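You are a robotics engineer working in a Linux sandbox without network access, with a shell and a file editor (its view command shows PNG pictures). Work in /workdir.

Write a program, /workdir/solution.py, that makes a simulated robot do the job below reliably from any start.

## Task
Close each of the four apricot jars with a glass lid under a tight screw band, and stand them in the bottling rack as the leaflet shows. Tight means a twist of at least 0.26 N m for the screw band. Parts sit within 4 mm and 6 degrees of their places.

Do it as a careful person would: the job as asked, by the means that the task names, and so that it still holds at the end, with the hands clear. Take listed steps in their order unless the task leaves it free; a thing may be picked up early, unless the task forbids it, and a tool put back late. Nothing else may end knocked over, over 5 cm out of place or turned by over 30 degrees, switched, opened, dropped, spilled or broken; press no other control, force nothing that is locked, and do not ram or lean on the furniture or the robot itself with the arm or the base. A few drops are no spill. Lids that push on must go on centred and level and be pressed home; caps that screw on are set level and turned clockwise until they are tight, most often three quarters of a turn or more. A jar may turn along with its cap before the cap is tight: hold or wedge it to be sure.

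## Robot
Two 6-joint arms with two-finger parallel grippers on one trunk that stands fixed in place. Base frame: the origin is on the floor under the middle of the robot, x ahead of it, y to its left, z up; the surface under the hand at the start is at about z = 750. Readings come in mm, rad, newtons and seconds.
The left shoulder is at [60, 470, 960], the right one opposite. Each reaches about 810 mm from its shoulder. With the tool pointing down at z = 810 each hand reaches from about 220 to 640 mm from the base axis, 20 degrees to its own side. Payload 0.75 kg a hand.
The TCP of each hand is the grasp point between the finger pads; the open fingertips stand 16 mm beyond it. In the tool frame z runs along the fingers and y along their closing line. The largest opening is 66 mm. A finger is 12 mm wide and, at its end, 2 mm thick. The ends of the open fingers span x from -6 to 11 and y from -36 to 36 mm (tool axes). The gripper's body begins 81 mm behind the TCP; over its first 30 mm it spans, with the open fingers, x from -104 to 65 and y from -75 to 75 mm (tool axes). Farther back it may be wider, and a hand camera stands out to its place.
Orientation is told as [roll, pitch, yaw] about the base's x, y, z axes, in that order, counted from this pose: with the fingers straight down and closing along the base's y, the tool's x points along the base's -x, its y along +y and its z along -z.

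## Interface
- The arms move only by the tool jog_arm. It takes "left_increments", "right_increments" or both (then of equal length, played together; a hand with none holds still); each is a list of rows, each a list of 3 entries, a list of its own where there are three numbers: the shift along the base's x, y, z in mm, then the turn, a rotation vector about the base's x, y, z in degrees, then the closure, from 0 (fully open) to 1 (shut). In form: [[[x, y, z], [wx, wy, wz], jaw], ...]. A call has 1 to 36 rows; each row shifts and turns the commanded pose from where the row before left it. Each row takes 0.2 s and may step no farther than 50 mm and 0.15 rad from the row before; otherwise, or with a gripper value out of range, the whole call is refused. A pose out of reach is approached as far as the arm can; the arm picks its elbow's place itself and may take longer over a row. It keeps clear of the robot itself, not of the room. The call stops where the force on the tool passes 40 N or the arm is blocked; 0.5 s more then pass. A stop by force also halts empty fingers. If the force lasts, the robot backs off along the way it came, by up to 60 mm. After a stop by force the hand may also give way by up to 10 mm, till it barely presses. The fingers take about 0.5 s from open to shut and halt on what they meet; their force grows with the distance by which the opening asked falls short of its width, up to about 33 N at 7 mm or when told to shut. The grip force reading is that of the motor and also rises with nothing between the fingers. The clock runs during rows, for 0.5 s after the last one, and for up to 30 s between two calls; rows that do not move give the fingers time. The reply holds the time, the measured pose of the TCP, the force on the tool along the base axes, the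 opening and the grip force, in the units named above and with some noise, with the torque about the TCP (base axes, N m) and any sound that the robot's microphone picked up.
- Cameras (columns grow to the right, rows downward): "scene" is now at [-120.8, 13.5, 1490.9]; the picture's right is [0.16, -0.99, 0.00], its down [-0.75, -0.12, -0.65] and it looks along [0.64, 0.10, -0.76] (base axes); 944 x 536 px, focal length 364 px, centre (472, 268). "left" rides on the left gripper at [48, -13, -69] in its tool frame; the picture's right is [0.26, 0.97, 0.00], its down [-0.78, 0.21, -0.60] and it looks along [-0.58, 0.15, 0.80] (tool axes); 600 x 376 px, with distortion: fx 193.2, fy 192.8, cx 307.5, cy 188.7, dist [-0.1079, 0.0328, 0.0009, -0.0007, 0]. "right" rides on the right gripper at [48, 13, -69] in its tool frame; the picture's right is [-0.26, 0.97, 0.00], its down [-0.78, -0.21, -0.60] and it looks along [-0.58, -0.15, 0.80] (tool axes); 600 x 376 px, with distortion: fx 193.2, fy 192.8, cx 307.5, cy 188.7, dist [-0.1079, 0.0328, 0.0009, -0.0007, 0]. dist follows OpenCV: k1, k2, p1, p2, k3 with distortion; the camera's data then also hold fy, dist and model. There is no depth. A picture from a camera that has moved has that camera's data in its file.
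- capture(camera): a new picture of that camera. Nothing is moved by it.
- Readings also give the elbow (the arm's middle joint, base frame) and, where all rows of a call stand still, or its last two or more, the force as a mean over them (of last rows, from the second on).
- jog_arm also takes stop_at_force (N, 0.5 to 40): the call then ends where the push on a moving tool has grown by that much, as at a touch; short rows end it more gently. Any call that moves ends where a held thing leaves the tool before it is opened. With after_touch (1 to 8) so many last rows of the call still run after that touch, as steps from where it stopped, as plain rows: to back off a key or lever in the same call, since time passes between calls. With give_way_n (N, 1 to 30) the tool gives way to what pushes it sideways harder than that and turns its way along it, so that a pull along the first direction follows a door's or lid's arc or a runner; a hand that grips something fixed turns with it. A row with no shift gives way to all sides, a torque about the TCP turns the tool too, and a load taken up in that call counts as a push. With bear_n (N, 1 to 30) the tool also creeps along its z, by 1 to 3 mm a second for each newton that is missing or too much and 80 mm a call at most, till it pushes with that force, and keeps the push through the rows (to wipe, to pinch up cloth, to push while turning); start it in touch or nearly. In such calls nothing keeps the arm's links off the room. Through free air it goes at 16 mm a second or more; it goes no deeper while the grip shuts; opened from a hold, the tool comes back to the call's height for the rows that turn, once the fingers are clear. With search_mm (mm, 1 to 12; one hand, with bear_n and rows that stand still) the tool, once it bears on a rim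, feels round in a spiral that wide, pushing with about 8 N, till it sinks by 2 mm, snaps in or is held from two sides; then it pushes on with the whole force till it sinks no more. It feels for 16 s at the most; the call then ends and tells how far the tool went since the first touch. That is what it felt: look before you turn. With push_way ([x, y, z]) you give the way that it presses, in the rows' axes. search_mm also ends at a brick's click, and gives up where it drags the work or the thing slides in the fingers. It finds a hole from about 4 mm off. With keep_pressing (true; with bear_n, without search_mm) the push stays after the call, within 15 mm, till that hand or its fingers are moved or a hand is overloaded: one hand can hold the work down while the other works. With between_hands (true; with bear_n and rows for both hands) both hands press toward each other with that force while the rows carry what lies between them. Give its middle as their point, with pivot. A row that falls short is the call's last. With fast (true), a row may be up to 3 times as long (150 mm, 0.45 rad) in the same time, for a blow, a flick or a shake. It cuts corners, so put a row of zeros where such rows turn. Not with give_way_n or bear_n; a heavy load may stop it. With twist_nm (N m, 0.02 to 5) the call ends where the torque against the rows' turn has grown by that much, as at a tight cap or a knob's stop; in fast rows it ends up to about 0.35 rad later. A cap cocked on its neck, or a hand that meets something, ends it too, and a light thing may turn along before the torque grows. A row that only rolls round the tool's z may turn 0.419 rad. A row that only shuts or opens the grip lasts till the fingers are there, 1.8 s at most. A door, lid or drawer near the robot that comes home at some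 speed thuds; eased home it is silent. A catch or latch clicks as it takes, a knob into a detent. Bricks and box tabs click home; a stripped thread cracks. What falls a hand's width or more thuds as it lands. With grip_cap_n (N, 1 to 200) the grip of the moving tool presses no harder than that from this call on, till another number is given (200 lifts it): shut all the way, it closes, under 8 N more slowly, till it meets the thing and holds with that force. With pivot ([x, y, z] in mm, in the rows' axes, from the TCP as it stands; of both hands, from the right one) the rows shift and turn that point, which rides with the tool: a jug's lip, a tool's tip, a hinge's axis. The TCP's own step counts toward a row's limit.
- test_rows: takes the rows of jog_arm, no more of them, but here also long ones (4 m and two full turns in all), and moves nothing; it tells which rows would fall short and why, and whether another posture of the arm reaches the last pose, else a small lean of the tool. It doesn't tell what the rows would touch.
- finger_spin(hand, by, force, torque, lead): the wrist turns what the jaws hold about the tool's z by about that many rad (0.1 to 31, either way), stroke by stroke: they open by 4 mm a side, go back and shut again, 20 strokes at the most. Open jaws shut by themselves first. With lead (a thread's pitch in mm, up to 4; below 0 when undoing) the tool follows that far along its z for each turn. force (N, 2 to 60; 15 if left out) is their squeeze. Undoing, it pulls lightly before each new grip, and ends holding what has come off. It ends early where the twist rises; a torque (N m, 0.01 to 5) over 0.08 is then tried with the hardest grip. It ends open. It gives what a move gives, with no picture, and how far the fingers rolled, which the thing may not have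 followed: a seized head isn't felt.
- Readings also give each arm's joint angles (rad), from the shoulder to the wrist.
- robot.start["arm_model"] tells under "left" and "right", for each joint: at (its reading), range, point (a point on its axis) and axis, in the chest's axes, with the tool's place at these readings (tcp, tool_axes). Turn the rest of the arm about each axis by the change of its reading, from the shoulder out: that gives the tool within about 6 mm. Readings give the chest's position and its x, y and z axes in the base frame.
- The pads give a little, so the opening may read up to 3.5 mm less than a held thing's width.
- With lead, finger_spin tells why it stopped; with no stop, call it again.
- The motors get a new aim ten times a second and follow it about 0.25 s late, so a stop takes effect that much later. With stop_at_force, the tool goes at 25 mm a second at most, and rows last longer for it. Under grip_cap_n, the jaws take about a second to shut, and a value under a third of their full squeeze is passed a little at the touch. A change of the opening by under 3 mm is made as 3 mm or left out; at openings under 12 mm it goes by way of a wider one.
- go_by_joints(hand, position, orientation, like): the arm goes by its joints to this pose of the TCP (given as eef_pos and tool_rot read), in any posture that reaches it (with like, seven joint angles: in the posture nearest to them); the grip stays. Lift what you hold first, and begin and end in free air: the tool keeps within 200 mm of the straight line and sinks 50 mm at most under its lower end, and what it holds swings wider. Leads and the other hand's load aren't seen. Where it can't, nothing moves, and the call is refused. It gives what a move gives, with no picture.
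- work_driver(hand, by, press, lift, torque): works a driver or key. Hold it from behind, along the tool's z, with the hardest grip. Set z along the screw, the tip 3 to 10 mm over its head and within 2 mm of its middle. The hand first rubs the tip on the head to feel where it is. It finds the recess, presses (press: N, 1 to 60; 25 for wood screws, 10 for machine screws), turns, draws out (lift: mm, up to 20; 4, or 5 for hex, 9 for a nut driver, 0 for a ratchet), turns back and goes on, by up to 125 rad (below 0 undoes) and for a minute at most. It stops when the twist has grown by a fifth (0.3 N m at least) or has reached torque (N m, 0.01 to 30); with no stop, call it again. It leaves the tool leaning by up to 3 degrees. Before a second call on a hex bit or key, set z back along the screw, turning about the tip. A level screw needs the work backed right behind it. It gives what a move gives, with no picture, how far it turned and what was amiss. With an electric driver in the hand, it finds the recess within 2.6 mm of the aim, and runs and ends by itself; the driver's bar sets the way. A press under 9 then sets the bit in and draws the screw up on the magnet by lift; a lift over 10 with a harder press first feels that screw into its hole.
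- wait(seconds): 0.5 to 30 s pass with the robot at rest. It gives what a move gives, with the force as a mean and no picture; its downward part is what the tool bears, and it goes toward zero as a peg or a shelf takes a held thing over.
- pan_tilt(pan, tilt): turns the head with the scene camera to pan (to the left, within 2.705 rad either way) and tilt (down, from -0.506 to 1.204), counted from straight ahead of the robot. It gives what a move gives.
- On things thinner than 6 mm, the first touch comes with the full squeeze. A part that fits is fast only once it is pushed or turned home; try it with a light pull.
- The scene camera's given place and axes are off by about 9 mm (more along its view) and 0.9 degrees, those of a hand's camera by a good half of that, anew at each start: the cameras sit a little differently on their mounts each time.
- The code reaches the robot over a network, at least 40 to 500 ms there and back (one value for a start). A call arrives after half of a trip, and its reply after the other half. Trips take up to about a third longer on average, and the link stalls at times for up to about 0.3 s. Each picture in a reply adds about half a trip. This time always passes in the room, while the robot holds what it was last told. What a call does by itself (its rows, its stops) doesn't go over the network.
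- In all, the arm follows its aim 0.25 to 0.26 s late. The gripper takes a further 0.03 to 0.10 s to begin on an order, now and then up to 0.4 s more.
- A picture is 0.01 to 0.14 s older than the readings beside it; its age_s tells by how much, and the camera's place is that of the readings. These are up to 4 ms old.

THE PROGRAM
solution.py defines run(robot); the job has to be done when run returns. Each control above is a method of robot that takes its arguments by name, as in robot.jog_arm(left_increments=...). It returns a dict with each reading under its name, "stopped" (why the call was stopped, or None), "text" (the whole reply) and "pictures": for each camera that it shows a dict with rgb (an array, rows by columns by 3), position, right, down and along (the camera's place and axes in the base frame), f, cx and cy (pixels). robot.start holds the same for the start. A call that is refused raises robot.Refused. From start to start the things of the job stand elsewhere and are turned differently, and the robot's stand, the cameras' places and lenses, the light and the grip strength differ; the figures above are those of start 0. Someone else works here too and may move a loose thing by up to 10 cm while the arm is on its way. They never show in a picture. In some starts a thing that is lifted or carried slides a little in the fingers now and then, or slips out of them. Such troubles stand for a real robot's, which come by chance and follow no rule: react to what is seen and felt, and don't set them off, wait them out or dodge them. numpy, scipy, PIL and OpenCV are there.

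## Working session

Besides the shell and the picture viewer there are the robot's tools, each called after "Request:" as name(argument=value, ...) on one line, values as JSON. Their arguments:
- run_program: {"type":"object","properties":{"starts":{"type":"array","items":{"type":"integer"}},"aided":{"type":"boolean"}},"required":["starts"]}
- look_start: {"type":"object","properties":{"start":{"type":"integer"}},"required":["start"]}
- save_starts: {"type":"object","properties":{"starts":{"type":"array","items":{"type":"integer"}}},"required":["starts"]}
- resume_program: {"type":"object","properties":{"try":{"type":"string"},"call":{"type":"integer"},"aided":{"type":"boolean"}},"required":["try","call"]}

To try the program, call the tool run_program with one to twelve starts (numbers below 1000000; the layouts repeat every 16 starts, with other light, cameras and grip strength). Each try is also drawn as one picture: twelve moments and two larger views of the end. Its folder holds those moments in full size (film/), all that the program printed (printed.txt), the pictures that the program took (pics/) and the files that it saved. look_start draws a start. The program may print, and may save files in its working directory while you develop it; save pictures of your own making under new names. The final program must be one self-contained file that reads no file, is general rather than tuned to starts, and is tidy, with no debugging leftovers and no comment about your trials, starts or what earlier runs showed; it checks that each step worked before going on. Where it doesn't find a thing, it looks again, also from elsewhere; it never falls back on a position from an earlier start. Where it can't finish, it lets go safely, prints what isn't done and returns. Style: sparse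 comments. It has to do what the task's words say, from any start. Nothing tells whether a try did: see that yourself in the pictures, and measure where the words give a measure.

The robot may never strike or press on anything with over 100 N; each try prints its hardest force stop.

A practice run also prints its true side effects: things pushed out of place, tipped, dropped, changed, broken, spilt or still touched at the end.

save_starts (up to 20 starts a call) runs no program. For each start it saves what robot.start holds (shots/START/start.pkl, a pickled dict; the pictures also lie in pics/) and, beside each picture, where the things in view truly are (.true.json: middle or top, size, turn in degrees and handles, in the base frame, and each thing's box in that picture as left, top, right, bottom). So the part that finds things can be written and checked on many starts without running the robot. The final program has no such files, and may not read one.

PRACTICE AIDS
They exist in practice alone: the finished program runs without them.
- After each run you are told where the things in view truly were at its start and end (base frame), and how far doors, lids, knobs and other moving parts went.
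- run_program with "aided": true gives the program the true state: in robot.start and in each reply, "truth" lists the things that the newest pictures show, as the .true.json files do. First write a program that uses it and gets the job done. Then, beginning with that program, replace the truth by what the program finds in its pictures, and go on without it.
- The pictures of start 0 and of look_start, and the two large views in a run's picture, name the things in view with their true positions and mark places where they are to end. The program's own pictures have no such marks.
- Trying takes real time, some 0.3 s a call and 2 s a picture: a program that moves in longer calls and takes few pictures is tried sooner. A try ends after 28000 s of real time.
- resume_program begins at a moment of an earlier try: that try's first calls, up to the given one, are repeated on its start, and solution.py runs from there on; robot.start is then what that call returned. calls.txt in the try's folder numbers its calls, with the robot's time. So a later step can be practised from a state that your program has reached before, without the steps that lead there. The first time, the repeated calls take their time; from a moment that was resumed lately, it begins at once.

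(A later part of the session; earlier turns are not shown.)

```bash
cd /workdir; cat src/arm.py src/dev.py
```

```text
import time

import cv2
import numpy as np
from scipy.spatial import cKDTree
from scipy.spatial.transform import Rotation

UP = np.array([0.0, 0.0, 1.0])
TOOL_DOWN = np.diag([-1.0, 1.0, -1.0])
JOINTS = [0, 1, 3, 4, 5, 6]
FINGER_OUTLINE = np.array([(9, 4, 18), (9, -1, 18), (-8, -1, 18), (-8, 4, 18), (20, 20, -25), (-22, -1, -35)], float)


def turn(vector):
    return cv2.Rodrigues(np.asarray(vector, float))[0]


def turn_of(matrix):
    return Rotation.from_matrix(matrix).as_rotvec()


def unit(v):
    return v / (np.linalg.norm(v, axis=-1, keepdims=True) + 1e-12)


def cross(a, b):
    return a[..., [1, 2, 0]] * b[..., [2, 0, 1]] - a[..., [2, 0, 1]] * b[..., [1, 2, 0]]


class Chain:
    """Kinematics of one arm."""

    def __init__(self, model, chest):
        self.at = np.array(model["at"])[JOINTS]
        self.low, self.high = np.array(model["range"])[JOINTS].T
        self.points = np.array(model["point"])[JOINTS] + chest
        self.axes = unit(np.array(model["axis"])[JOINTS])
        self.tcp = np.array(model["tcp"]) + chest
        self.tool = Rotation.from_matrix(np.array(model["tool_axes"]).T).as_matrix()
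        self.shoulder = self.points[1]

    def frames(self, q):
        R, t = np.eye(3), np.zeros(3)
        points, axes = np.empty((6, 3)), np.empty((6, 3))
        for i, point in enumerate(self.points):
            points[i], axes[i] = R @ point + t, R @ self.axes[i]
            R = R @ turn(self.axes[i] * (q[i] - self.at[i]))
            t = points[i] - R @ point
        return R @ self.tcp + t, R @ self.tool, points, axes

    def pose(self, q):
        return self.frames(q)[:2]

    def solve(self, p, R, q):
        for _ in range(40):
            p1, R1, points, axes = self.frames(q)
            miss = np.r_[p - p1, 200 * turn_of(R @ R1.T)]
            if np.abs(miss).max() < 0.02:
                break
            J = np.vstack([cross(axes, p1 - points).T, 200 * axes.T])
            step = np.linalg.solve(J.T @ J + 4 * np.eye(6), J.T @ miss)
            q = np.clip(q + step * min(1, 0.3 / np.abs(step).max()), self.low + 0.01, self.high - 0.01)
        return q, np.abs(miss).max() < 0.5

    def weight(self, q):
        """Rough gravity torque on each joint, N m."""
        p, R, points, axes = self.frames(q)
        moment = np.zeros((6, 3))
        for last, mass, middle in ((1, 0.8, (points[1] + points[2]) / 2), (2, 1.0, (points[2] + points[4]) / 2),
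                                   (4, 0.9, (points[4] + p) / 2 - 20 * R[:, 2])):
            moment[:last + 1] += mass * cross(middle - points[:last + 1], -UP)
        return 0.00981 * (moment * axes).sum(1)


class Arm:
    """One arm, steered by the true pose of its tool against the friction of its joints."""

    def __init__(self, robot, side):
        self.robot, self.side = robot, side
        self.sign = 1 if side == "left" else -1
        self.chain = Chain(robot.start["arm_model"][side], np.array(robot.start["chest position"]))
        self.trim = np.zeros(12)
        self.white = np.array([5, 0.04, 0.12])
        self.slack = np.zeros(6)
        self.jaw = 0.0
        self.read(robot.start)
        view = View(robot.start["pictures"][side])
        self.mount = (view.p - self.p) @ self.R, self.R.T @ view.R

    def read(self, reply):
        self.reply = reply
        p = np.array(reply[self.side + "_eef_pos"], float)
        R = Rotation.from_euler("xyz", reply[self.side + "_tool_rot"]).as_matrix() @ TOOL_DOWN
        self.q = self.chain.solve(p, R, np.array(reply[self.side + "_joint angles"])[JOINTS])[0]
        self.width = reply[self.side + "_grip_width"]
        self.p, self.R = self.pose(self.q)

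    def pose(self, q):
        return self.chain.pose(q + self.trim[:6] / LEVER)

    def camera(self, q):
        """The true pose of the hand's camera at these joint readings, and its twist for each trim."""
        p, R, points, axes = self.chain.frames(q + self.trim[:6] / LEVER)
        place, axes_in_tool = twisted(*self.mount, self.trim[6:])
        eye = p + R @ place
        joints = np.vstack([cross(axes, eye - points).T / LEVER, axes.T])
        return eye, R @ axes_in_tool, np.hstack([joints, np.kron(np.eye(2), R)])

    def view_of(self, picture):
        view = View(picture)
        R = view.R @ self.mount[1].T
        view.arm, view.q = self, self.chain.solve(view.p - R @ self.mount[0], R, self.q)[0]
        view.balance(self.white)
        self.locate(view)
        return view

    def locate(self, view):
        """Gives a view its camera's true pose and masks the fingers in it."""
        view.p, view.R, _ = self.camera(view.q)
        view.clear[:] = 1
        p, R = self.pose(view.q)
        for side in (-1, 1):
            corners = view.pixels((FINGER_OUTLINE + [0, self.width / 2, 0]) * [1, side, 1] @ R.T + p)
            rays = corners[[0, 2]] + 900 * unit(corners[4:] - corners[[0, 2]])
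            cv2.fillConvexPoly(view.clear, cv2.convexHull(np.int32(np.vstack([corners[:4], rays]))), 0)

    def look(self):
        time.sleep(0.25)
        return self.view_of(self.robot.capture(camera=self.side)["pictures"][self.side])

    def solve(self, p, R, seed):
        offset = self.trim[:6] / LEVER
        q, found = self.chain.solve(p, R, seed + offset)
        return q - offset, found and q[2] > 0.25

    def posture(self, p, R):
        """Joint readings for a pose with the forearm rolled as little as may be, or None."""
        away, ahead = p - self.chain.shoulder, R[:, 2] - R[:, 0]
        heading = np.arctan2(away[1], away[0])
        spin = (np.arctan2(ahead[1], ahead[0]) - heading + np.pi) % (2 * np.pi) - np.pi
        for bend in (1.0, -0.7):
            q, found = self.solve(p, R, np.array([-self.sign * heading, 0.5, 1.2, 0, bend, self.sign * 0.92 * spin]))
            if found and abs(q[3]) < 1.4:
                return q
        return None

    def friction(self, q):
        load = abs(self.chain.weight(q)[1])
        return np.array([2.5, 14.5 + 0.95 * load, 9, 2, 3, 1.5]) / 1000

    def aim_of(self, q, slack):
        return self.chain.pose(q + slack - self.chain.weight(q) * [0, 0.0033, 0.0013, 0, 0.005, 0])

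    def facing(self, p, tilt=0.0, spin=0.0):
        """Tool axes at p: fingers leaning away from the shoulder by tilt, turned about the vertical by spin."""
        away = np.asarray(p)[:2] - self.chain.shoulder[:2]
        heading = np.arctan2(away[1], away[0]) + np.radians(spin)
        return turn(UP * heading) @ turn([0, -np.radians(tilt), 0]) @ TOOL_DOWN

    def jog(self, rows, **options):
        self.read(self.robot.jog_arm(**{self.side + "_increments": rows}, **options))
        return self.reply["stopped"]

    def follow(self, path, rest=0, **options):
        """Plays joint waypoints, taking up each joint's dead band where it turns round."""
        while path:
            q, slack, rows = self.q, self.slack, []
            p, R = self.aim_of(q, slack)
            while path and len(rows) < 30:
                goal = path.pop(0)
                slack = np.where(np.abs(goal - q) > 0.0008, np.sign(goal - q) * self.friction(goal), slack)
                p1, R1 = self.aim_of(goal, slack)
                shift, spin = p1 - p, turn_of(R1 @ R.T)
                n = int(max(np.linalg.norm(shift) / 49, np.linalg.norm(spin) / 0.147)) + 1
                rows += [[(shift / n).tolist(), np.degrees(spin / n).tolist(), self.jaw]] * n
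                q, p, R = goal, p1, R1
            rows += [[[0, 0, 0], [0, 0, 0], self.jaw]] * (0 if path else rest)
            if self.jog(rows, **options):
                self.forget_aim()
                return False
            band = self.friction(self.q)
            self.slack = np.clip(slack + q - self.q, -band, band)
        return True

    def forget_aim(self):
        band = self.friction(self.q)
        self.slack = np.clip(self.chain.weight(self.q) * [0, 0.0033, 0.0013, 0, 0.005, 0], -band, band)

    def swing(self, goal, splits=2):
        """Goes straight through joint space."""
        slack = np.sign(goal - self.q) * self.friction(goal)
        p, R = self.aim_of(goal, slack)
        angles = Rotation.from_matrix(R @ TOOL_DOWN).as_euler("xyz")
        try:
            self.read(self.robot.go_by_joints(hand=self.side, position=p.tolist(), orientation=angles.tolist(),
                                              like=np.insert(goal, 2, 0).tolist()))
        except self.robot.Refused:
            return splits > 0 and self.swing((self.q + goal) / 2, splits - 1) and self.swing(goal, splits - 1)
        band = self.friction(self.q)
        self.slack = np.clip(slack + goal - self.q, -band, band)
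        return not self.reply["stopped"]

    def roll(self, degrees, **options):
        """Turns a downward tool about its own axis, anticlockwise as seen from above."""
        step = np.radians(degrees) * self.sign * np.eye(6)[5]
        count = int(abs(degrees) / 8) + 1
        return self.follow([self.q + step * (i + 1) / count for i in range(count)], **options)

    def line(self, p, R, step=30.0):
        """Joint waypoints of a straight move that slows toward its end."""
        shift, spin = p - self.p, turn_of(R @ self.R.T)
        n = int(max(np.linalg.norm(shift) / step, np.linalg.norm(spin) / 0.12)) + 1
        parts = list(np.arange(1, n) / n) + ([1 - 0.35 / n, 1 - 0.08 / n] if n > 1 else []) + [1]
        q, path = self.q, []
        for s in parts:
            q, found = self.solve(self.p + s * shift, turn(s * spin) @ self.R, q)
            if not found:
                return None
            path.append(q)
        return path

    def move(self, p, R=None, step=30.0, within=None, tries=5, **options):
        p, R = np.asarray(p, float), self.R if R is None else R
        for _ in range(1 if within is None else tries):
            path = self.line(p, R, step)
            if path is None or not self.follow(path, **options):
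                return False
            miss = p - self.p
            if within is None or (np.hypot(*miss[:2]) < within and abs(miss[2]) < 2.5 * within):
                break
        return True

    def grip(self, opening, **options):
        self.jaw = float(np.clip(1 - opening / 66, 0, 1))
        self.jog([[[0, 0, 0], [0, 0, 0], self.jaw]] * 2, **options)
        return self.width


import pickle, traceback
np.set_printoptions(suppress=True, precision=1, linewidth=220)
LOG = open('log.txt', 'w'); FITS = []; DEV = dict(truth=[], all=[], clock=0, n=0, job=None, B=None)
def say(*a): print('%4d' % DEV['clock'], '#%d' % DEV['n'], *a, file=LOG, flush=True)
class Spy:
    def __init__(s, robot): s.r = robot; s.start = robot.start; s.Refused = robot.Refused
    def __getattr__(s, name):
        def call(**k):
            try: o = getattr(s.r, name)(**k)
            except s.Refused as e: say('   refused', name, str(e)[:150]); raise
            DEV['n'] += 1; DEV['clock'] = o.get('clock', DEV['clock'])
            if o.get('truth'): DEV['truth'] = o['truth']
            x = [l[:160] for l in o.get('text', '').split('\n') if l and not l.startswith(('clock', 'left_', 'right_', 'chest', 'head', 'left joints', 'right joints'))]
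            if name != 'capture' and (o.get('stopped') or any('sound' in l or 'hear' in l for l in x)): say('   reply', name, o.get('stopped'), x)
            return o
        return call
def truth_near(kind, p):
    job = DEV['job']; word = {'glass lid': 'lid', 'screw band': 'band'}.get(kind.name, 'jar')
    l = [t for t in DEV['truth'] if t['name'].endswith(word)]
    if not l or DEV['B'] is None or not job.room: return ''
    b = job.room.board; P = [b.p + b.R @ (np.array(t['centre']) - DEV['B']) for t in l]; i = np.argmin([np.linalg.norm(x - p) for x in P])
    return '%s err %s T%d y%d' % (word, p - P[i], l[i]['tilt'], l[i]['yaw'])
def pdesc(p): return '%s %s T%.0f s%.2f %s' % (p.kind.name, p.p, p.tilt, p.score, truth_near(p.kind, p.p))
def wrap(cls, name, before=None, after=None):
    f = getattr(cls, name)
    def g(*a, **k):
        m = before(*a, **k) if before else None
        try: r = f(*a, **k)
        except Trouble as e:
            if not hasattr(e, 'told'): e.told = 1; say('!! TROUBLE in', name, e)
            raise
        if after: after(r, m, *a, **k)
        return r
    setattr(cls, name, g)
def keep(tag, arm, part):
    v = DEV['view']; FITS.append(dict(tag=tag, n=DEV['n'], side=arm.side, pic=DEV['pic'], p=v.p, R=v.R, white=v.white, clear=np.packbits(v.clear), kind=part.kind.name, pp=part.p, axis=part.axis, truth=DEV['truth'], tool=(arm.p, arm.R), width=arm.width, board=(DEV['job'].room.board.p, DEV['job'].room.board.R)))
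def on_view(r, m, arm, picture): DEV['view'] = r; DEV['pic'] = picture; DEV['clear0'] = r.clear.copy()
wrap(Arm, 'view_of', after=on_view)
wrap(Job, 'inspect', after=lambda r, m, j, arm, part: (say('  inspect', arm.side[0], pdesc(part), 'change %.1f' % r), keep('inspect', arm, part)))
wrap(Job, 'measure_hold', after=lambda r, m, j, arm, view: (say('  hold', arm.side[0], 'w%.1f' % arm.width, j.held[arm].p, np.degrees(j.held[arm].axis[:2]), pdesc(r)), keep('hold', arm, r)))
wrap(Job, 'check_cover', after=lambda r, m, j, arm: (say('  cover', arm.side[0], 'off', r.p - j.jar.p, pdesc(r), '|', truth_near(OPEN, j.jar.p)), keep('cover', arm, r)))
wrap(Job, 'survey', after=lambda r, m, j: say('survey', ' '.join('%s(%d,%d%s)%.1f' % (p.kind.name.split()[-1][0] if not p.kind.cover else 'J', *p.p[:2], ',T%d' % p.tilt if p.tilt > 1 else '', p.score) for p in j.room.parts)))
wrap(Job, 'pick', before=lambda j, part, *a: say('pick', pdesc(part)))
wrap(Job, 'lower', after=lambda r, m, j, arm, place, *a: say('  lowered', arm.side[0], 'miss', j.held[arm].carried_to(arm.p, arm.R).p - place, 'lean %.0f' % np.degrees(np.arccos(-arm.R[2, 2]))))
wrap(Job, 'let_go', before=lambda j, arm, *a: j.held[arm] and j.held[arm].carried_to(arm.p, arm.R), after=lambda r, m, j, arm, *a: None)
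wrap(Arm, 'grip', after=lambda r, m, arm, o: o == 0 and say('  grip', arm.side[0], r, arm.p))
wrap(Arm, 'roll', before=lambda arm, d, **k: arm.q[5], after=lambda r, m, arm, d, **k: d < 0 and say('  roll %.0f' % np.degrees(arm.q[5] - m), arm.p, 'Tz', arm.reply[arm.side + '_wrist_torque'][2], 'Fz', arm.reply[arm.side + '_wrist_force'][2], truth_near(BAND, DEV['job'].jar.p + 40 * UP), truth_near(OPEN, DEV['job'].jar.p)))
wrap(Job, 'prepare', after=lambda r, m, j: say('prepared', [a.trim for a in j.arms], j.room.board.p - DEV['B'] if DEV['B'] is not None else j.room.board.p))
for _n in ('fetch_jar', 'put_on', 'tighten', 'rack_jar', 'travel', 'step', 'choose', 'put_down'): wrap(Job, _n)
def checkpoint(j):
    r = j.room; f = lambda p: p and (p.kind.name, p.p.tolist(), p.axis.tolist())
    print(repr(dict(n=DEV['n'], trim=[a.trim.tolist() for a in j.arms], white=[a.white.tolist() for a in j.arms], mount=[[m.tolist() for m in a.mount] for a in j.arms], eye=[e.tolist() for e in j.eye], span=[float(x) for x in r.span],
        fx=[(x.p.tolist(), x.R.tolist()) for x in (r.board, r.rack)], jar=f(j.jar), racked=sorted(j.racked), B=None if DEV['B'] is None else DEV['B'].tolist())), file=open('states.txt', 'a'))
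wrap(Job, 'step', before=checkpoint)
def restore(j):
    S = STATE; K = {k.name: k for k in (OPEN, LIDDED, BANDED, CLOSED)}; f = lambda x: x and Part(K[x[0]], x[1], x[2]); A = np.array
    for i, a in enumerate(j.arms): a.trim, a.white, a.mount = A(S['trim'][i]), A(S['white'][i]), tuple(map(A, S['mount'][i])); a.read(a.reply); a.forget_aim(); a.jaw = 1 - a.width / 66 if a.width < 63 else 0.0
    j.eye = tuple(map(A, S['eye'])); j.room = Room(*[Fixture(s, x[0], A(x[1])) for s, x in zip((board_shape, rack_shape), S['fx'])]); j.room.span = S['span']
    j.jar = f(S['jar']); j.racked = set(S['racked']); DEV['B'] = S['B'] and A(S['B'])
    j.room.parts = [*j.in_rack(), *filter(None, [j.jar])]
_run = run
def run(robot):
    b = [t for t in robot.start.get('truth', []) if 'board' in t['name']]
    if b: DEV['B'] = np.array(b[0]['centre']) + [0, 0, 6.]
    wrap(Job, '__init__', after=lambda r, m, j, *a: DEV.update(job=j))
    spy = Spy(robot)
    if 'STATE' in globals():
        Job.prepare = restore; DEV['n'] = STATE['n']
        spy.start = dict(robot.start, pictures={s: spy.capture(camera=s)['pictures'][s] for s in ('left', 'right')})
    try: _run(spy)
    except Exception as e: say(repr(e), [(f.name, f.lineno) for f in traceback.extract_tb(e.__traceback__) if f.name != 'g']); print('FAILED', repr(e))
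    finally: pickle.dump(FITS, open('fits.pkl', 'wb')); say('end')
wrap(Arm, 'line', after=lambda r, m, arm, p, *a: r is None and say('  NO LINE', arm.side, arm.p, p, np.degrees(arm.q)))
VERBOSE = False
def _mv(r, m, arm, p, R=None, *a, **k):
    if VERBOSE: say('    move', arm.side[0], 'from', m, 'to', np.asarray(p), 'miss', arm.p - p, 'ang %.1f' % (0 if R is None else np.degrees(np.linalg.norm(turn_of(arm.R @ R.T)))), 'q', np.degrees(arm.q), 'F', arm.reply[arm.side + '_wrist_force'], r)
wrap(Arm, 'move', before=lambda arm, *a, **k: arm.p, after=_mv)
wrap(Arm, 'swing', after=lambda r, m, arm, goal, *a: VERBOSE and say('    swing', arm.side[0], arm.p, 'miss', arm.p - arm.pose(goal)[0], 'q', np.degrees(arm.q), r))
wrap(Job, 'hands_off', before=lambda j: say('hands off'))
```

```bash
cd /workdir; cat src/plan.py
```

```text
FINGER_BALLS = [(13.5, 1, 3.5, 2.5), (8, 2, 3.5, 3.5), (0, 4, 3.5, 5), (-11, 7, 4, 7), (-26, 11, 5, 11), (-45, 17, 6, 17),
                (-68, 14, 6, 20)]
BODY_BALLS = [(x, y, -96, 22) for x in (-18, 18) for y in (-58, -28, 0, 28, 58)] + [
    (50, -10, -82, 21), (50, 10, -82, 21), (52, 0, -105, 20), (-80, 0, -113, 32), (0, 0, -140, 44), (0, 0, -195, 44)]
WRIST, REACH = 199.7, 596


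def hand_balls(opening, held=None):
    """Balls (x, y, z, radius) in the tool's frame that enclose a hand and what it holds."""
    balls = BODY_BALLS + [(a * x, b * (opening / 2 + y), z, r) for z, y, x, r in FINGER_BALLS for a in (-1, 1) for b in (-1, 1)]
    if held:
        (radius, low), (_, high) = held.bounds()
        rings = np.vstack([circle(radius, h, 10)[:, 0] for h in np.linspace(low, high, 3)])
        balls = balls + [(*point, 1) for point in rings @ held.R.T + held.p]
    return np.array(balls, float)


def box_gap(points, middle, R, half):
    beyond = np.abs((points - middle) @ R) - half
    return np.linalg.norm(np.maximum(beyond, 0), axis=-1) + np.minimum(beyond.max(-1), 0)


class Room:
    """What the hands have to keep clear of."""

    def __init__(self, board, rack):
        self.board, self.rack = board, rack
        self.parts, self.cloth, self.span = [], np.zeros((0, 3)), (-900, 900)
        self.whim = 0.0

    def ground_gap(self, points):
        board = box_gap(points, self.board.p - 6 * UP, self.board.R, [150, 370, 6])
        own_stand = box_gap(points, np.array([0, 0, 633]), LEVEL, [195, 600, 203])
        return np.minimum(np.minimum(board, own_stand), points[..., 2] - TABLE)

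    def thing_gap(self, points, radii, spare):
        gap = np.minimum(box_gap(points, self.rack.p, self.rack.R, [84, 84, 33]),
                         box_gap(points, self.rack.p, self.rack.R, [40, 96, 45]))
        low, high = points.reshape(-1, 3).min(0) - 110, points.reshape(-1, 3).max(0) + 110
        for part in self.parts:
            if part not in spare and (low < part.p).all() and (part.p < high).all():
                offset = points - part.p
                along = offset @ part.axis
                across = np.sqrt(np.maximum((offset ** 2).sum(-1) - along ** 2, 0)) - part.kind.radius
                along = np.maximum(along - part.kind.top, -along - part.kind.half)
                gap = np.minimum(gap, np.hypot(np.maximum(across, 0), np.maximum(along, 0)) + np.minimum(np.maximum(across, along), 0))
        if not len(self.cloth):
            return gap - radii
        soft = cKDTree(self.cloth).query(points, distance_upper_bound=90)[0] - 8 - radii
        return np.minimum(gap - radii, np.maximum(soft, 4 + 0.1 * soft))

    def gaps(self, p, R, balls, spare=()):
        """For poses of a hand: its distances from the ground and from things."""
        points = p[:, None] + balls[:, :3] @ R.transpose(0, 2, 1)
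        return (self.ground_gap(points) - balls[:, 3]).min(1), self.thing_gap(points, balls[:, 3], spare).min(1)

    def cup(self, i):
        return self.rack.p + self.rack.R @ [*CUPS[i], 46]

    def level_at(self, p):
        return BOARD if over_board(self.board, p)[0] > 0 else TABLE


class Pose:
    """A planned pose of a tool, and the way by which it is approached and left."""

    def __init__(self, arm, p, R, way, cost):
        self.arm, self.p, self.R, self.way, self.cost = arm, p, R, way, cost


def ways_out(R):
    """Directions between straight up and straight back in which the fingers slide off what they straddle."""
    way = UP - R[:, :, 2]
    return unit(way - R[:, :, 1] * (way * R[:, :, 1]).sum(1, keepdims=True))


def best_pose(room, arm, p, R, way, cost, opening, spare, back=50):
    """The best of many tool poses that is clear and within reach, or None."""
    away = p - arm.chain.shoulder
    ahead, radial = unit((R[:, :, 2] - R[:, :, 0]) * [1, 1, 0]), unit(away * [1, 1, 0])
    stretch = np.maximum(*(np.linalg.norm(away + s * way - WRIST * R[:, :, 2], axis=1) for s in (0, back)))
    cost = (cost + 0.3 * (1 - (ahead * radial).sum(1)) + 1.5 * np.abs(cross(radial, R[:, :, 2])[:, 2])
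            + ramp(stretch, 570, REACH) * 0.4 + room.whim * CHANCE.random(len(p)))
    kept = np.flatnonzero((stretch < REACH) & (R[:, 2, 2] < 0.05) & (cost < 9))
    if not len(kept):
        return None
    p, R, way, cost, balls = p[kept], R[kept], way[kept], cost[kept], hand_balls(opening)
    ground, things = np.min([room.gaps(p + s * way, R, balls, spare) for s in (0, back / 2, back)], 0)
    cost = cost + 2.5 * ramp(things, 22, 2) ** 2 + 2 * ramp(things, 4, 2)
    best = None
    for i in np.argsort(cost):
        if best and best.cost <= cost[i]:
            break
        q = arm.posture(p[i], R[i]) if ground[i] > 1 and things[i] > 2 else None
        if q is not None:
            out, found = arm.solve(p[i] + back * way[i], R[i], q)
            travel = np.minimum(q - arm.chain.low, arm.chain.high - q).min()
            if found and np.abs(out - q).max() < 0.7 and travel > 0.04:
                best = cheapest([best, Pose(arm, p[i], R[i], way[i], cost[i] + 3 * ramp(travel, 0.1, 0.04))])
    return best


def grip_poses(part, spin, pitch):
    """Tool poses that take a part, the fingers closing square to its axis and leaning from it by pitch."""
    kind = part.kind
    R = part.R @ Rotation.from_euler("ZY", np.c_[spin, -pitch]).as_matrix() @ TOOL_DOWN
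    depth = np.clip(16 - (kind.contact - kind.lowest - 6 * np.abs(np.sin(pitch))) / np.cos(pitch), 2, 14)
    return part.p + kind.contact * part.axis - depth[:, None] * R[:, :, 2], R


def in_frame(part, p, R):
    return part.carried_to(-p @ R, R.T)


def plan_placing(room, arm, held, place, spare):
    """The best tool pose at which a part, given in the tool's frame, stands upright at a place, or None."""
    R = Rotation.from_euler("Z", np.arange(0, 360, 6)[:, None], degrees=True).as_matrix() @ held.R.T
    return best_pose(room, arm, place - R @ held.p, R, np.tile(UP, (len(R), 1)), 0, held.kind.opening, spare)


def plan_grasp(room, arms, part, place, spare):
    """The best grasp after which a part can be stood upright at a place, or None."""
    pitches, plans = np.radians(np.arange(-88, 89, 8) if part.tilt > 55 else np.arange(-40, 73, 8)), []
    for arm in arms:
        if np.linalg.norm(part.p - arm.chain.shoulder) > REACH + WRIST + 20:
            continue
        costs = 0.4 * pitches ** 2 + 0.2 * np.abs(pitches)
        for i, (p, R) in enumerate(zip(*grip_poses(part, 0 * pitches, pitches))):
            placing = plan_placing(room, arm, in_frame(part, p, R), place, [part, *spare])
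            costs[i] += placing.cost if placing else np.inf
        spin, which = (a.ravel() for a in np.meshgrid(np.radians(np.arange(0, 360, 10)), np.arange(len(pitches))))
        p, R = grip_poses(part, spin, pitches[which])
        lean = np.arccos(np.clip(-R[:, 2, 2], -1, 1))
        cost = costs[which] + lean ** 2 + 0.4 * lean
        plans.append(best_pose(room, arm, p, R, ways_out(R), cost, part.kind.opening, [part, *spare]))
    return cheapest(plans)


def cheapest(plans):
    return min(filter(None, plans), key=lambda plan: plan.cost, default=None)


def plan_screwing(room, arms, jar, spare):
    """A pose in which one hand holds a jar from the side while the other turns its band from above, or None."""
    R = Rotation.from_euler("ZY", [(yaw, -77) for yaw in range(0, 360, 6)], degrees=True).as_matrix() @ TOOL_DOWN
    return cheapest(best_pose(room, holder, jar + 11 * UP - 6 * R[:, :, 2], R, -R[:, :, 2], 0, 66, spare)
                    for holder, turner in (arms, arms[::-1])
                    if np.linalg.norm(jar + (52 + WRIST) * UP - turner.chain.shoulder) < REACH - 25)


def free_places(room, kind, near, spare):
    """Level places with room around them for a part, the best first, each with a cost."""
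    places = []
    for p in plan_grid([360, 0], 80, 400, 20, 0).reshape(-1, 3):
        p[2] = room.level_at(p) + kind.half
        free = room.thing_gap(np.array([p - (kind.half - 12) * UP]), 0, spare)[0]
        if abs(over_board(room.board, p)[0]) > 40 and free > 45:
            places.append((np.hypot(p[0] - near[0], (p[1] - near[1]) / 2) / 80 + 2 * ramp(free, 90, 45), p))
    return sorted(places, key=lambda place: place[0])


def choose_station(room, arms, jar):
    """A place for a jar where both hands can work on it."""
    best = np.inf, None
    for cost, p in free_places(room, OPEN, [320, 0], [jar]):
        hold = plan_screwing(room, arms, p, [jar]) if cost < best[0] and abs(p[1]) < 170 else None
        if hold and cost + hold.cost < best[0]:
            best = cost + hold.cost, p
    return best[1]


def choose_rest(room, arm, held):
    """A place out of the way where a hand can set down what it holds."""
    places = free_places(room, held.kind, [340, 200 * arm.sign], [])[:25]
    return next((p for _, p in places if plan_placing(room, arm, held, p, [])), None)


def most_urgent(room, arms, kind, place, spare):
    """The part of a kind to fetch next: one that is easy now and would be hard behind a full rack."""
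    later = Room(room.board, room.rack)
    later.cloth, later.parts = room.cloth, [Part(CLOSED, room.cup(i)) for i in range(4)]
    choices = []
    for part in room.parts:
        now = part.kind is kind and plan_grasp(room, arms, part, place, spare)
        if now:
            then = plan_grasp(later, arms, part, place, spare)
            choices.append((1.1 * now.cost - (then.cost if then else 9) + 2 * ramp(part.score, 1.0, 0.6), part))
    return min(choices, key=lambda choice: choice[0], default=(0, None))[1]


def plan_travel(room, arm, p, R, held, other):
    """Joint waypoints of a clear way to a pose: up, across through joint space, and down. None if there is none."""
    balls, goal = hand_balls(arm.width, held), arm.posture(p, R)
    if goal is None:
        return None
    other_balls = np.array(BODY_BALLS, float)
    in_the_way = other.p + other_balls[:, :3] @ other.R.T

    def least_gap(path):
        places, axes = zip(*map(arm.pose, path))
        places, axes = np.array(places), np.array(axes)
        points = places[:, None] + balls[:, :3] @ axes.transpose(0, 2, 1)
        apart = np.linalg.norm(points[:, :, None] - in_the_way, axis=-1) - balls[:, 3:] - other_balls[:, 3]
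        return min(np.min(room.gaps(places, axes, balls)), apart.min())

    needed = min(18, least_gap([arm.q, goal]) - 1)
    lifts = (0, 35, 70, 110, 160)
    starts = [arm.solve(arm.p + lift * UP, arm.R, arm.q) for lift in lifts]
    ends = [arm.solve(p + lift * UP, R, goal) for lift in lifts]
    choices = sorted((lifts[i] + lifts[j] + 500 * arch, i, j, arch) for i in range(5) for j in range(5)
                     for arch in (0, 0.15, 0.35) if starts[i][1] and ends[j][1])
    for _, i, j, arch in choices:
        first, last = starts[i][0], ends[j][0]
        route = [first] + [(first + last) / 2 - [0, arch, 0, 0, 0, 0]] * (arch > 0) + [last]
        between = np.vstack([np.linspace(a, b, int(np.abs(b - a).max() / 0.05) + 3)[1:-1] for a, b in zip(route, route[1:])])
        if least_gap(between) >= needed:
            return lifts[i], route[1:], lifts[j]
    return None
```

```bash
cd /workdir; cat src/parts.py
```

```text
TABLE, BOARD = 750.0, 762.0
NEAR = 300
CONTENTS = [(25.8, -34), (25.8, 18), (20.7, 32.6)]
KNOB = [(15.2, 3.5), (15.9, 8.5)]
FLANGE = [(23.8, -4), (24.2, 1.2)]
SKIRT = [(28.3, -8.3), (28.7, 8.5)]


def jar_shape(eye):
    """The fruit's sides, and as much of the syrup's surface as shows through the jar's mouth."""
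    body, lit = contour(CONTENTS, eye), circle(*CONTENTS[-1])
    if eye[2] - 42 > 0.5 * np.hypot(*eye[:2]):
        lit[lit[:, 2] @ eye > 0.12 * np.hypot(*eye[:2]), 0, 2] = 42
    return [("orange", body[body[:, 0, 2] < 24]), ("syrup", lit)]


def lid_shape(eye):
    return [("green", contour(KNOB, eye)), ("any", contour(FLANGE, eye))]


def band_shape(eye):
    brink = circle(28.2, 9)
    brink = brink[(brink[:, 2] @ eye > 28 + 0.2 * np.linalg.norm(eye)) & (25 < eye[2] < NEAR)]
    return [("gold", contour(SKIRT, eye)), ("any", brink)] + [("any", circle(17.9, 9))] * int(eye[2] > 25)


class Kind:
    """A sort of part: its size, its looks, and where the fingers take it (heights along its axis, from its middle)."""

    def __init__(self, name, radius, half, tone, profile, outline, hold, cover=None, cover_at=0):
        self.name, self.radius, self.half, self.tone, self.profile = name, radius, half, tone, profile
        self.outline, self.cover, self.cover_at = outline, cover, cover_at
        self.top = 56 if cover else half
        self.contact, self.lowest, self.opening, self.widths = hold

    def shape(self, eye):
        if not self.cover:
            return self.outline(eye)
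        body, lift = contour(self.profile, eye), np.outer([1, 0, 0], UP * self.cover_at)
        cover = [(tone, line + lift) for tone, line in self.cover.outline(eye - lift[0])]
        from_above = 0.75 * np.linalg.norm(eye) < eye[2] < NEAR
        return cover if from_above else cover[:2] + [("orange", body[body[:, 0, 2] < 17])]


LID = Kind("glass lid", 24.5, 10, "green", KNOB, lid_shape, (8.5, 3.7, 46, (28, 35.5)))
BAND = Kind("screw band", 28.5, 9, "gold", SKIRT, band_shape, (3, -4, 66, (51, 59)))
OPEN = Kind("open jar", 29, 42, "orange", CONTENTS, jar_shape, (34, 23, 66, (44, 60)))
LIDDED = Kind("jar with a lid", 29, 42, "orange", CONTENTS[:2], None, (34, 23, 66, (44, 60)), LID, 46)
BANDED = Kind("jar with a loose band", 29, 42, "orange", CONTENTS[:2], None, (12, 0, 66, (52, 60)), BAND, 46)
CLOSED = Kind("closed jar", 29, 42, "orange", CONTENTS[:2], None, (42, 31, 66, (51, 60)), BAND, 40)


def axes_along(axis):
    swing = cross(UP, axis)
    return turn((unit(swing) if np.abs(swing).max() > 1e-6 else LEVEL[0]) * np.arccos(np.clip(axis[2], -1, 1)))


class Part:
    def __init__(self, kind, p, axis=UP, score=0.0):
        self.kind, self.p, self.axis, self.score = kind, np.asarray(p, float), np.asarray(axis, float), score

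    @property
    def R(self):
        return axes_along(self.axis)

    @property
    def tilt(self):
        return np.degrees(np.arccos(np.clip(self.axis[2], -1, 1)))

    def cover(self):
        return Part(self.kind.cover, self.p + self.kind.cover_at * self.axis, self.axis)

    def pivoted(self, way, angle):
        """This part, turned about the line through the places where the fingers hold it."""
        axis = turn(way * angle) @ self.axis
        return Part(self.kind, self.p + self.kind.contact * (self.axis - axis), axis)

    def bounds(self):
        return [(self.kind.radius, -self.kind.half), (self.kind.radius, self.kind.top)]

    def carried_to(self, p, R):
        """This part, given in a frame, where that frame has this pose."""
        return Part(self.kind, p + R @ self.p, R @ self.axis)

    def hull(self, view, profile=None, grow=0):
        """The part's silhouette in a picture, as a polygon."""
        rings = np.vstack([circle(r + grow, h + grow * np.sign(h - 5), 20)[:, 0] for r, h in profile or self.kind.profile])
        return cv2.convexHull(np.int32(view.pixels(rings @ self.R.T + self.p).clip(-2000, 2000) * 8))[:, 0]

    def hide(self, view, grow=3):
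        profile = [(27, -40), (27, 21), (22, 35)] if self.kind is OPEN else self.bounds()
        cv2.fillConvexPoly(view.clear, self.hull(view, profile, grow), 0, shift=3)

    def likeness(self, view):
        """How well the part's colour fills its silhouette and ends there, from 0 to 1."""
        outer = self.hull(view, grow=10)
        low = np.maximum(outer.min(0) // 8, 0)
        window = tuple(slice(a, max(a, b)) for a, b in zip(low[::-1], outer.max(0)[::-1] // 8 + 1))
        tone, clear = view.tone(self.kind.tone)[window], view.clear[window]
        zones = np.zeros(clear.shape, np.uint8)
        if not zones.size:
            return 0.0
        layers = [(outer, 1), (self.hull(view, grow=2), 0), (self.hull(view, grow=-1.5), 2)]
        if self.kind is BAND:
            layers.append((self.hull(view, [(17.9, 9)]), 0))
        if self.kind.cover:
            layers.append((self.hull(view, [(28.5, 22), (28.5, 55)]), 0))
        for polygon, zone in layers:
            cv2.fillConvexPoly(zones, polygon - 8 * low, zone, shift=3)
        inside, around = (tone[(zones == zone) & (clear > 0)] for zone in (2, 1))
        return float(inside.sum() / (len(inside) + 0.1 * (zones == 2).sum() + 1) - around.sum() / (len(around) + 1))

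    def evidence(self, view):
        """How well colour and edges bear this part out, from 0 to 2."""
        if self.kind.cover and np.linalg.norm(view.p - self.p) < NEAR:
            return 0.8 * self.cover().evidence(view) + 0.4 * max(self.likeness(view), 0.2)
        offset, weight, _, seen = match(view, self.kind.shape, self.p, self.R, 2.2)
        score = self.likeness(view) + (weight * np.exp(-0.5 * offset ** 2)).sum() / (seen.sum() + 8)
        return score * ramp(self.cover().likeness(view), 0.1, 0.4) if self.kind.cover else score

    def fitted(self, view, freedom, blur):
        """A copy that lies on the picture's edges; blur is how many mm it may be off to begin with."""
        scale = view.focal[0] / np.linalg.norm(self.p - view.p)
        reaches = np.maximum(blur * scale * np.array([1.5, 1, 0.6, 0.3, 0.1, 0]), 2.2)
        p, R = align(view, self.kind.shape, self.p, self.R, (self.p, self.R), freedom, reaches)[:2]
        part = Part(self.kind, p, R[:, 2])
        part.score = part.evidence(view)
        return part


def freedom(across, height, degrees):
    return np.diag(1 / np.array([across, across, height, *[np.radians(degrees) * LEVER] * 2, 0.1]) ** 2)


def point_under(view, pixel, z):
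    """Where the ray of a pixel meets a level plane."""
    wanted = xy = (np.asarray(pixel) - view.middle) / view.focal
    for _ in range(12):
        xy = xy + wanted - (view.pixels(view.p + view.R @ np.r_[xy, 1]) - view.middle) / view.focal
    ray = view.R @ np.r_[xy, 1]
    return view.p + ray * (z - view.p[2]) / min(ray[2], -0.01)


def plan_grid(middle, half_x, half_y, step, z):
    x, y = np.meshgrid(np.arange(-half_x, half_x + 1, step), np.arange(-half_y, half_y + 1, step), indexing="ij")
    return np.stack([x + middle[0], y + middle[1], z + 0 * x], -1)


def find_rectangle(view, image, grid, half_x, half_y, yaws):
    """The place and turn of the rectangle in which a picture stands out most from what is around it."""
    step, best = grid[1, 0, 0] - grid[0, 0, 0], (-np.inf,)
    plan = view.at(image, view.pixels(grid))
    span = step * int(np.hypot(half_x, half_y) / step + 6)
    for yaw in np.radians(yaws):
        local = plan_grid([0, 0], span, span, step, 0) @ turn(UP * yaw)
        depth = np.minimum(half_x - np.abs(local[..., 0]), half_y - np.abs(local[..., 1]))
        kernel = np.sign(depth) * (np.abs(depth) < 20)
        kernel = kernel / np.where(kernel > 0, (kernel > 0).sum(), (kernel < 0).sum())
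        merit = cv2.filter2D(plan, -1, kernel, borderType=cv2.BORDER_REPLICATE)
        if merit.max() > best[0]:
            best = merit.max(), grid.reshape(-1, 3)[merit.argmax()], turn(UP * yaw)
    return best


def settle(view, thing, across, degrees, reaches):
    """Slides a fixture on its level till it lies on the picture's edges. Gives the share of them found."""
    stiffness = np.diag(1 / np.array([across, across, 0.01, 0.01, 0.01, np.radians(degrees) * LEVER]) ** 2)
    thing.p, thing.R, hits, seen, _ = align(view, thing.shape, thing.p, thing.R, (thing.p, thing.R), stiffness, reaches)
    return hits / (seen + 20)


def board_colour(view, board):
    spots = view.pixels(plan_grid([0, 0], 135, 350, 12, 0).reshape(-1, 3) @ board.R.T + board.p)
    colours = view.at(view.raw, spots)[0][view.at(view.clear, spots)[0] > 0]
    return np.median(colours, 0) if len(colours) > 50 else view.white


def find_board(view):
    grid = plan_grid([550, 0], 350, 750, 5, BOARD)
    light, red, yellow = cv2.split(view.raw - np.median(view.at(view.raw, view.pixels(grid[20:-20, 50:-50])), (0, 1)))
    pale = ramp(red + yellow, 0, -0.25) * ramp(light, -0.4, 0)
    _, p, R = find_rectangle(view, pale, grid, 150, 370, np.arange(-30, 31, 2))
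    board = Fixture(board_shape, p, R)
    view.balance(board_colour(view, board))
    return board, sight(view, [board], 9, 1, (6, 5, 4, 3, 2.5), 4)


def find_rack(view, board):
    grid = plan_grid(board.p, 200, 420, 4, BOARD + 12)
    _, p, R = find_rectangle(view, view.tone("metal"), grid, 88, 88, np.arange(-45, 45, 5))
    tries = [Fixture(rack_shape, [p[0] + dx, p[1] + dy, BOARD], R) for dx in (-8, 0, 8) for dy in (-6, 6)]
    shares = [settle(view, rack, 10, 5, (4, 3, 3, 2.5)) for rack in tries]
    return tries[np.argmax(shares)], max(shares)


def table_span(view, board):
    """How far the table reaches to the right and left of the board's middle; the floor is orange."""
    local = plan_grid([0, 0], 250, 900, 5, TABLE - BOARD)
    plan = cv2.GaussianBlur(view.at(view.tone("orange"), view.pixels(local @ board.R.T + board.p)), (0, 0), 3)
    y = local[0, np.median(plan, 0) > 0.22, 1]
    return max(y[y < -400], default=-900), min(y[y > 400], default=900)


def keep_to_table(view, board, span):
    edge = np.linspace(0, 1, 40)[:, None]
    corners = np.array([[-400, span[0] + 5, -12], [400, span[0] + 5, -12], [400, span[1] - 5, -12], [-400, span[1] - 5, -12]])
    rim = np.vstack([a + edge * (b - a) for a, b in zip(corners, np.roll(corners, 1, 0))]) @ board.R.T + board.p
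    rim = rim[(rim - view.p) @ view.R[:, 2] > 20]
    view.clear &= cv2.fillPoly(np.zeros_like(view.clear), [np.int32(view.pixels(rim).clip(-3000, 3000))], 1)


def find_cloth(view, grid):
    """Points on the surface of the big khaki heap, which is hidden from further search."""
    disc = cv2.getStructuringElement(cv2.MORPH_ELLIPSE, (23, 23))
    khaki = np.uint8(cv2.GaussianBlur(view.tone("khaki"), (0, 0), 1.5) > 0.4) & view.clear
    heap = cv2.morphologyEx(cv2.morphologyEx(khaki, cv2.MORPH_CLOSE, disc[8:15, 8:15]), cv2.MORPH_OPEN, disc)
    view.clear &= 1 - heap
    plan = view.at(heap, view.pixels(grid + UP * 10))
    depth = cv2.distanceTransform(plan, cv2.DIST_L2, 3) * (grid[1, 0, 0] - grid[0, 0, 0])
    points = grid * [1, 1, 0] + UP * (TABLE + np.minimum(20 + 1.2 * depth, 115))[..., None]
    return points[::5, ::5][plan[::5, ::5] > 0]


def over_board(board, p):
    """How far inside the board's edge a point lies, and the way out."""
    local = (p - board.p) @ board.R
    depths = [150, 370] - np.abs(local[:2])
    nearest = depths.argmin()
    return depths[nearest], board.R[:, nearest] * np.sign(local[nearest])


def resting_poses(view, kind, pixel, board):
    """The ways in which a part that shows at this pixel may rest."""
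    depth, out = over_board(board, point_under(view, pixel, BOARD + kind.half))
    ways = [(UP, z + kind.half) for z, possible in ((BOARD, depth > -10), (TABLE, depth < max(-5, 14 - kind.radius))) if possible]
    if kind in (LID, BAND) and -kind.radius - 8 < depth < 10:
        ways += [(turn(cross(UP, out) * a) @ UP, TABLE + 3 + kind.half + 14 * a) for a in (0.33, 0.6)]
    if kind in (OPEN, CLOSED):
        ways += [(turn(UP * a)[0], (BOARD if depth > 0 else TABLE) + kind.radius) for a in np.arange(12) * np.pi / 6]
    middle = np.mean(kind.profile, 0)[1] * (kind is not OPEN)
    return [Part(kind, point_under(view, pixel, z + middle * axis[2]) - middle * axis, axis) for axis, z in ways]


def best_fit(view, poses, blur):
    """The best of several guesses at a part's pose. Standing level is the likeliest."""
    def fit(part):
        level = part.tilt < 0.5
        found = part.fitted(view, freedom(15, 0.05, 0.05) if level else freedom(15, 3, 8), blur)
        found.axis = UP if level else found.axis
        found.score -= 0 if level else 0.2
        return found

    poses = sorted(poses, key=lambda part: -part.likeness(view) - (part.tilt < 0.5))
    return max(map(fit, poses[:7]), key=lambda part: part.score)


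def find_parts(view, kind, board, grid, most, least_score):
    """Finds parts of one kind over a stretch of the table, and hides them from further search."""
    step, found = grid[1, 0, 0] - grid[0, 0, 0], []
    pixels = view.pixels(grid + UP * kind.half)
    untried = np.ones(grid.shape[:2], np.float32)
    for _ in range(most + 4):
        plan = view.at(view.tone(kind.tone), pixels) * view.at(view.clear, pixels)
        width = kind.profile[0][0] / step
        merit = (cv2.GaussianBlur(plan, (0, 0), 0.8 * width) - 0.8 * cv2.GaussianBlur(plan, (0, 0), 2 * width)) * untried
        spot = np.unravel_index(merit.argmax(), merit.shape)
        if merit[spot] < 0.06 or len(found) >= most:
            break
        cv2.circle(untried, spot[::-1], int(25 / step), 0, -1)
        part = best_fit(view, resting_poses(view, kind, pixels[spot], board), 8)
        if part.score > least_score:
            found.append(part)
            part.hide(view, 1)
    return found
```

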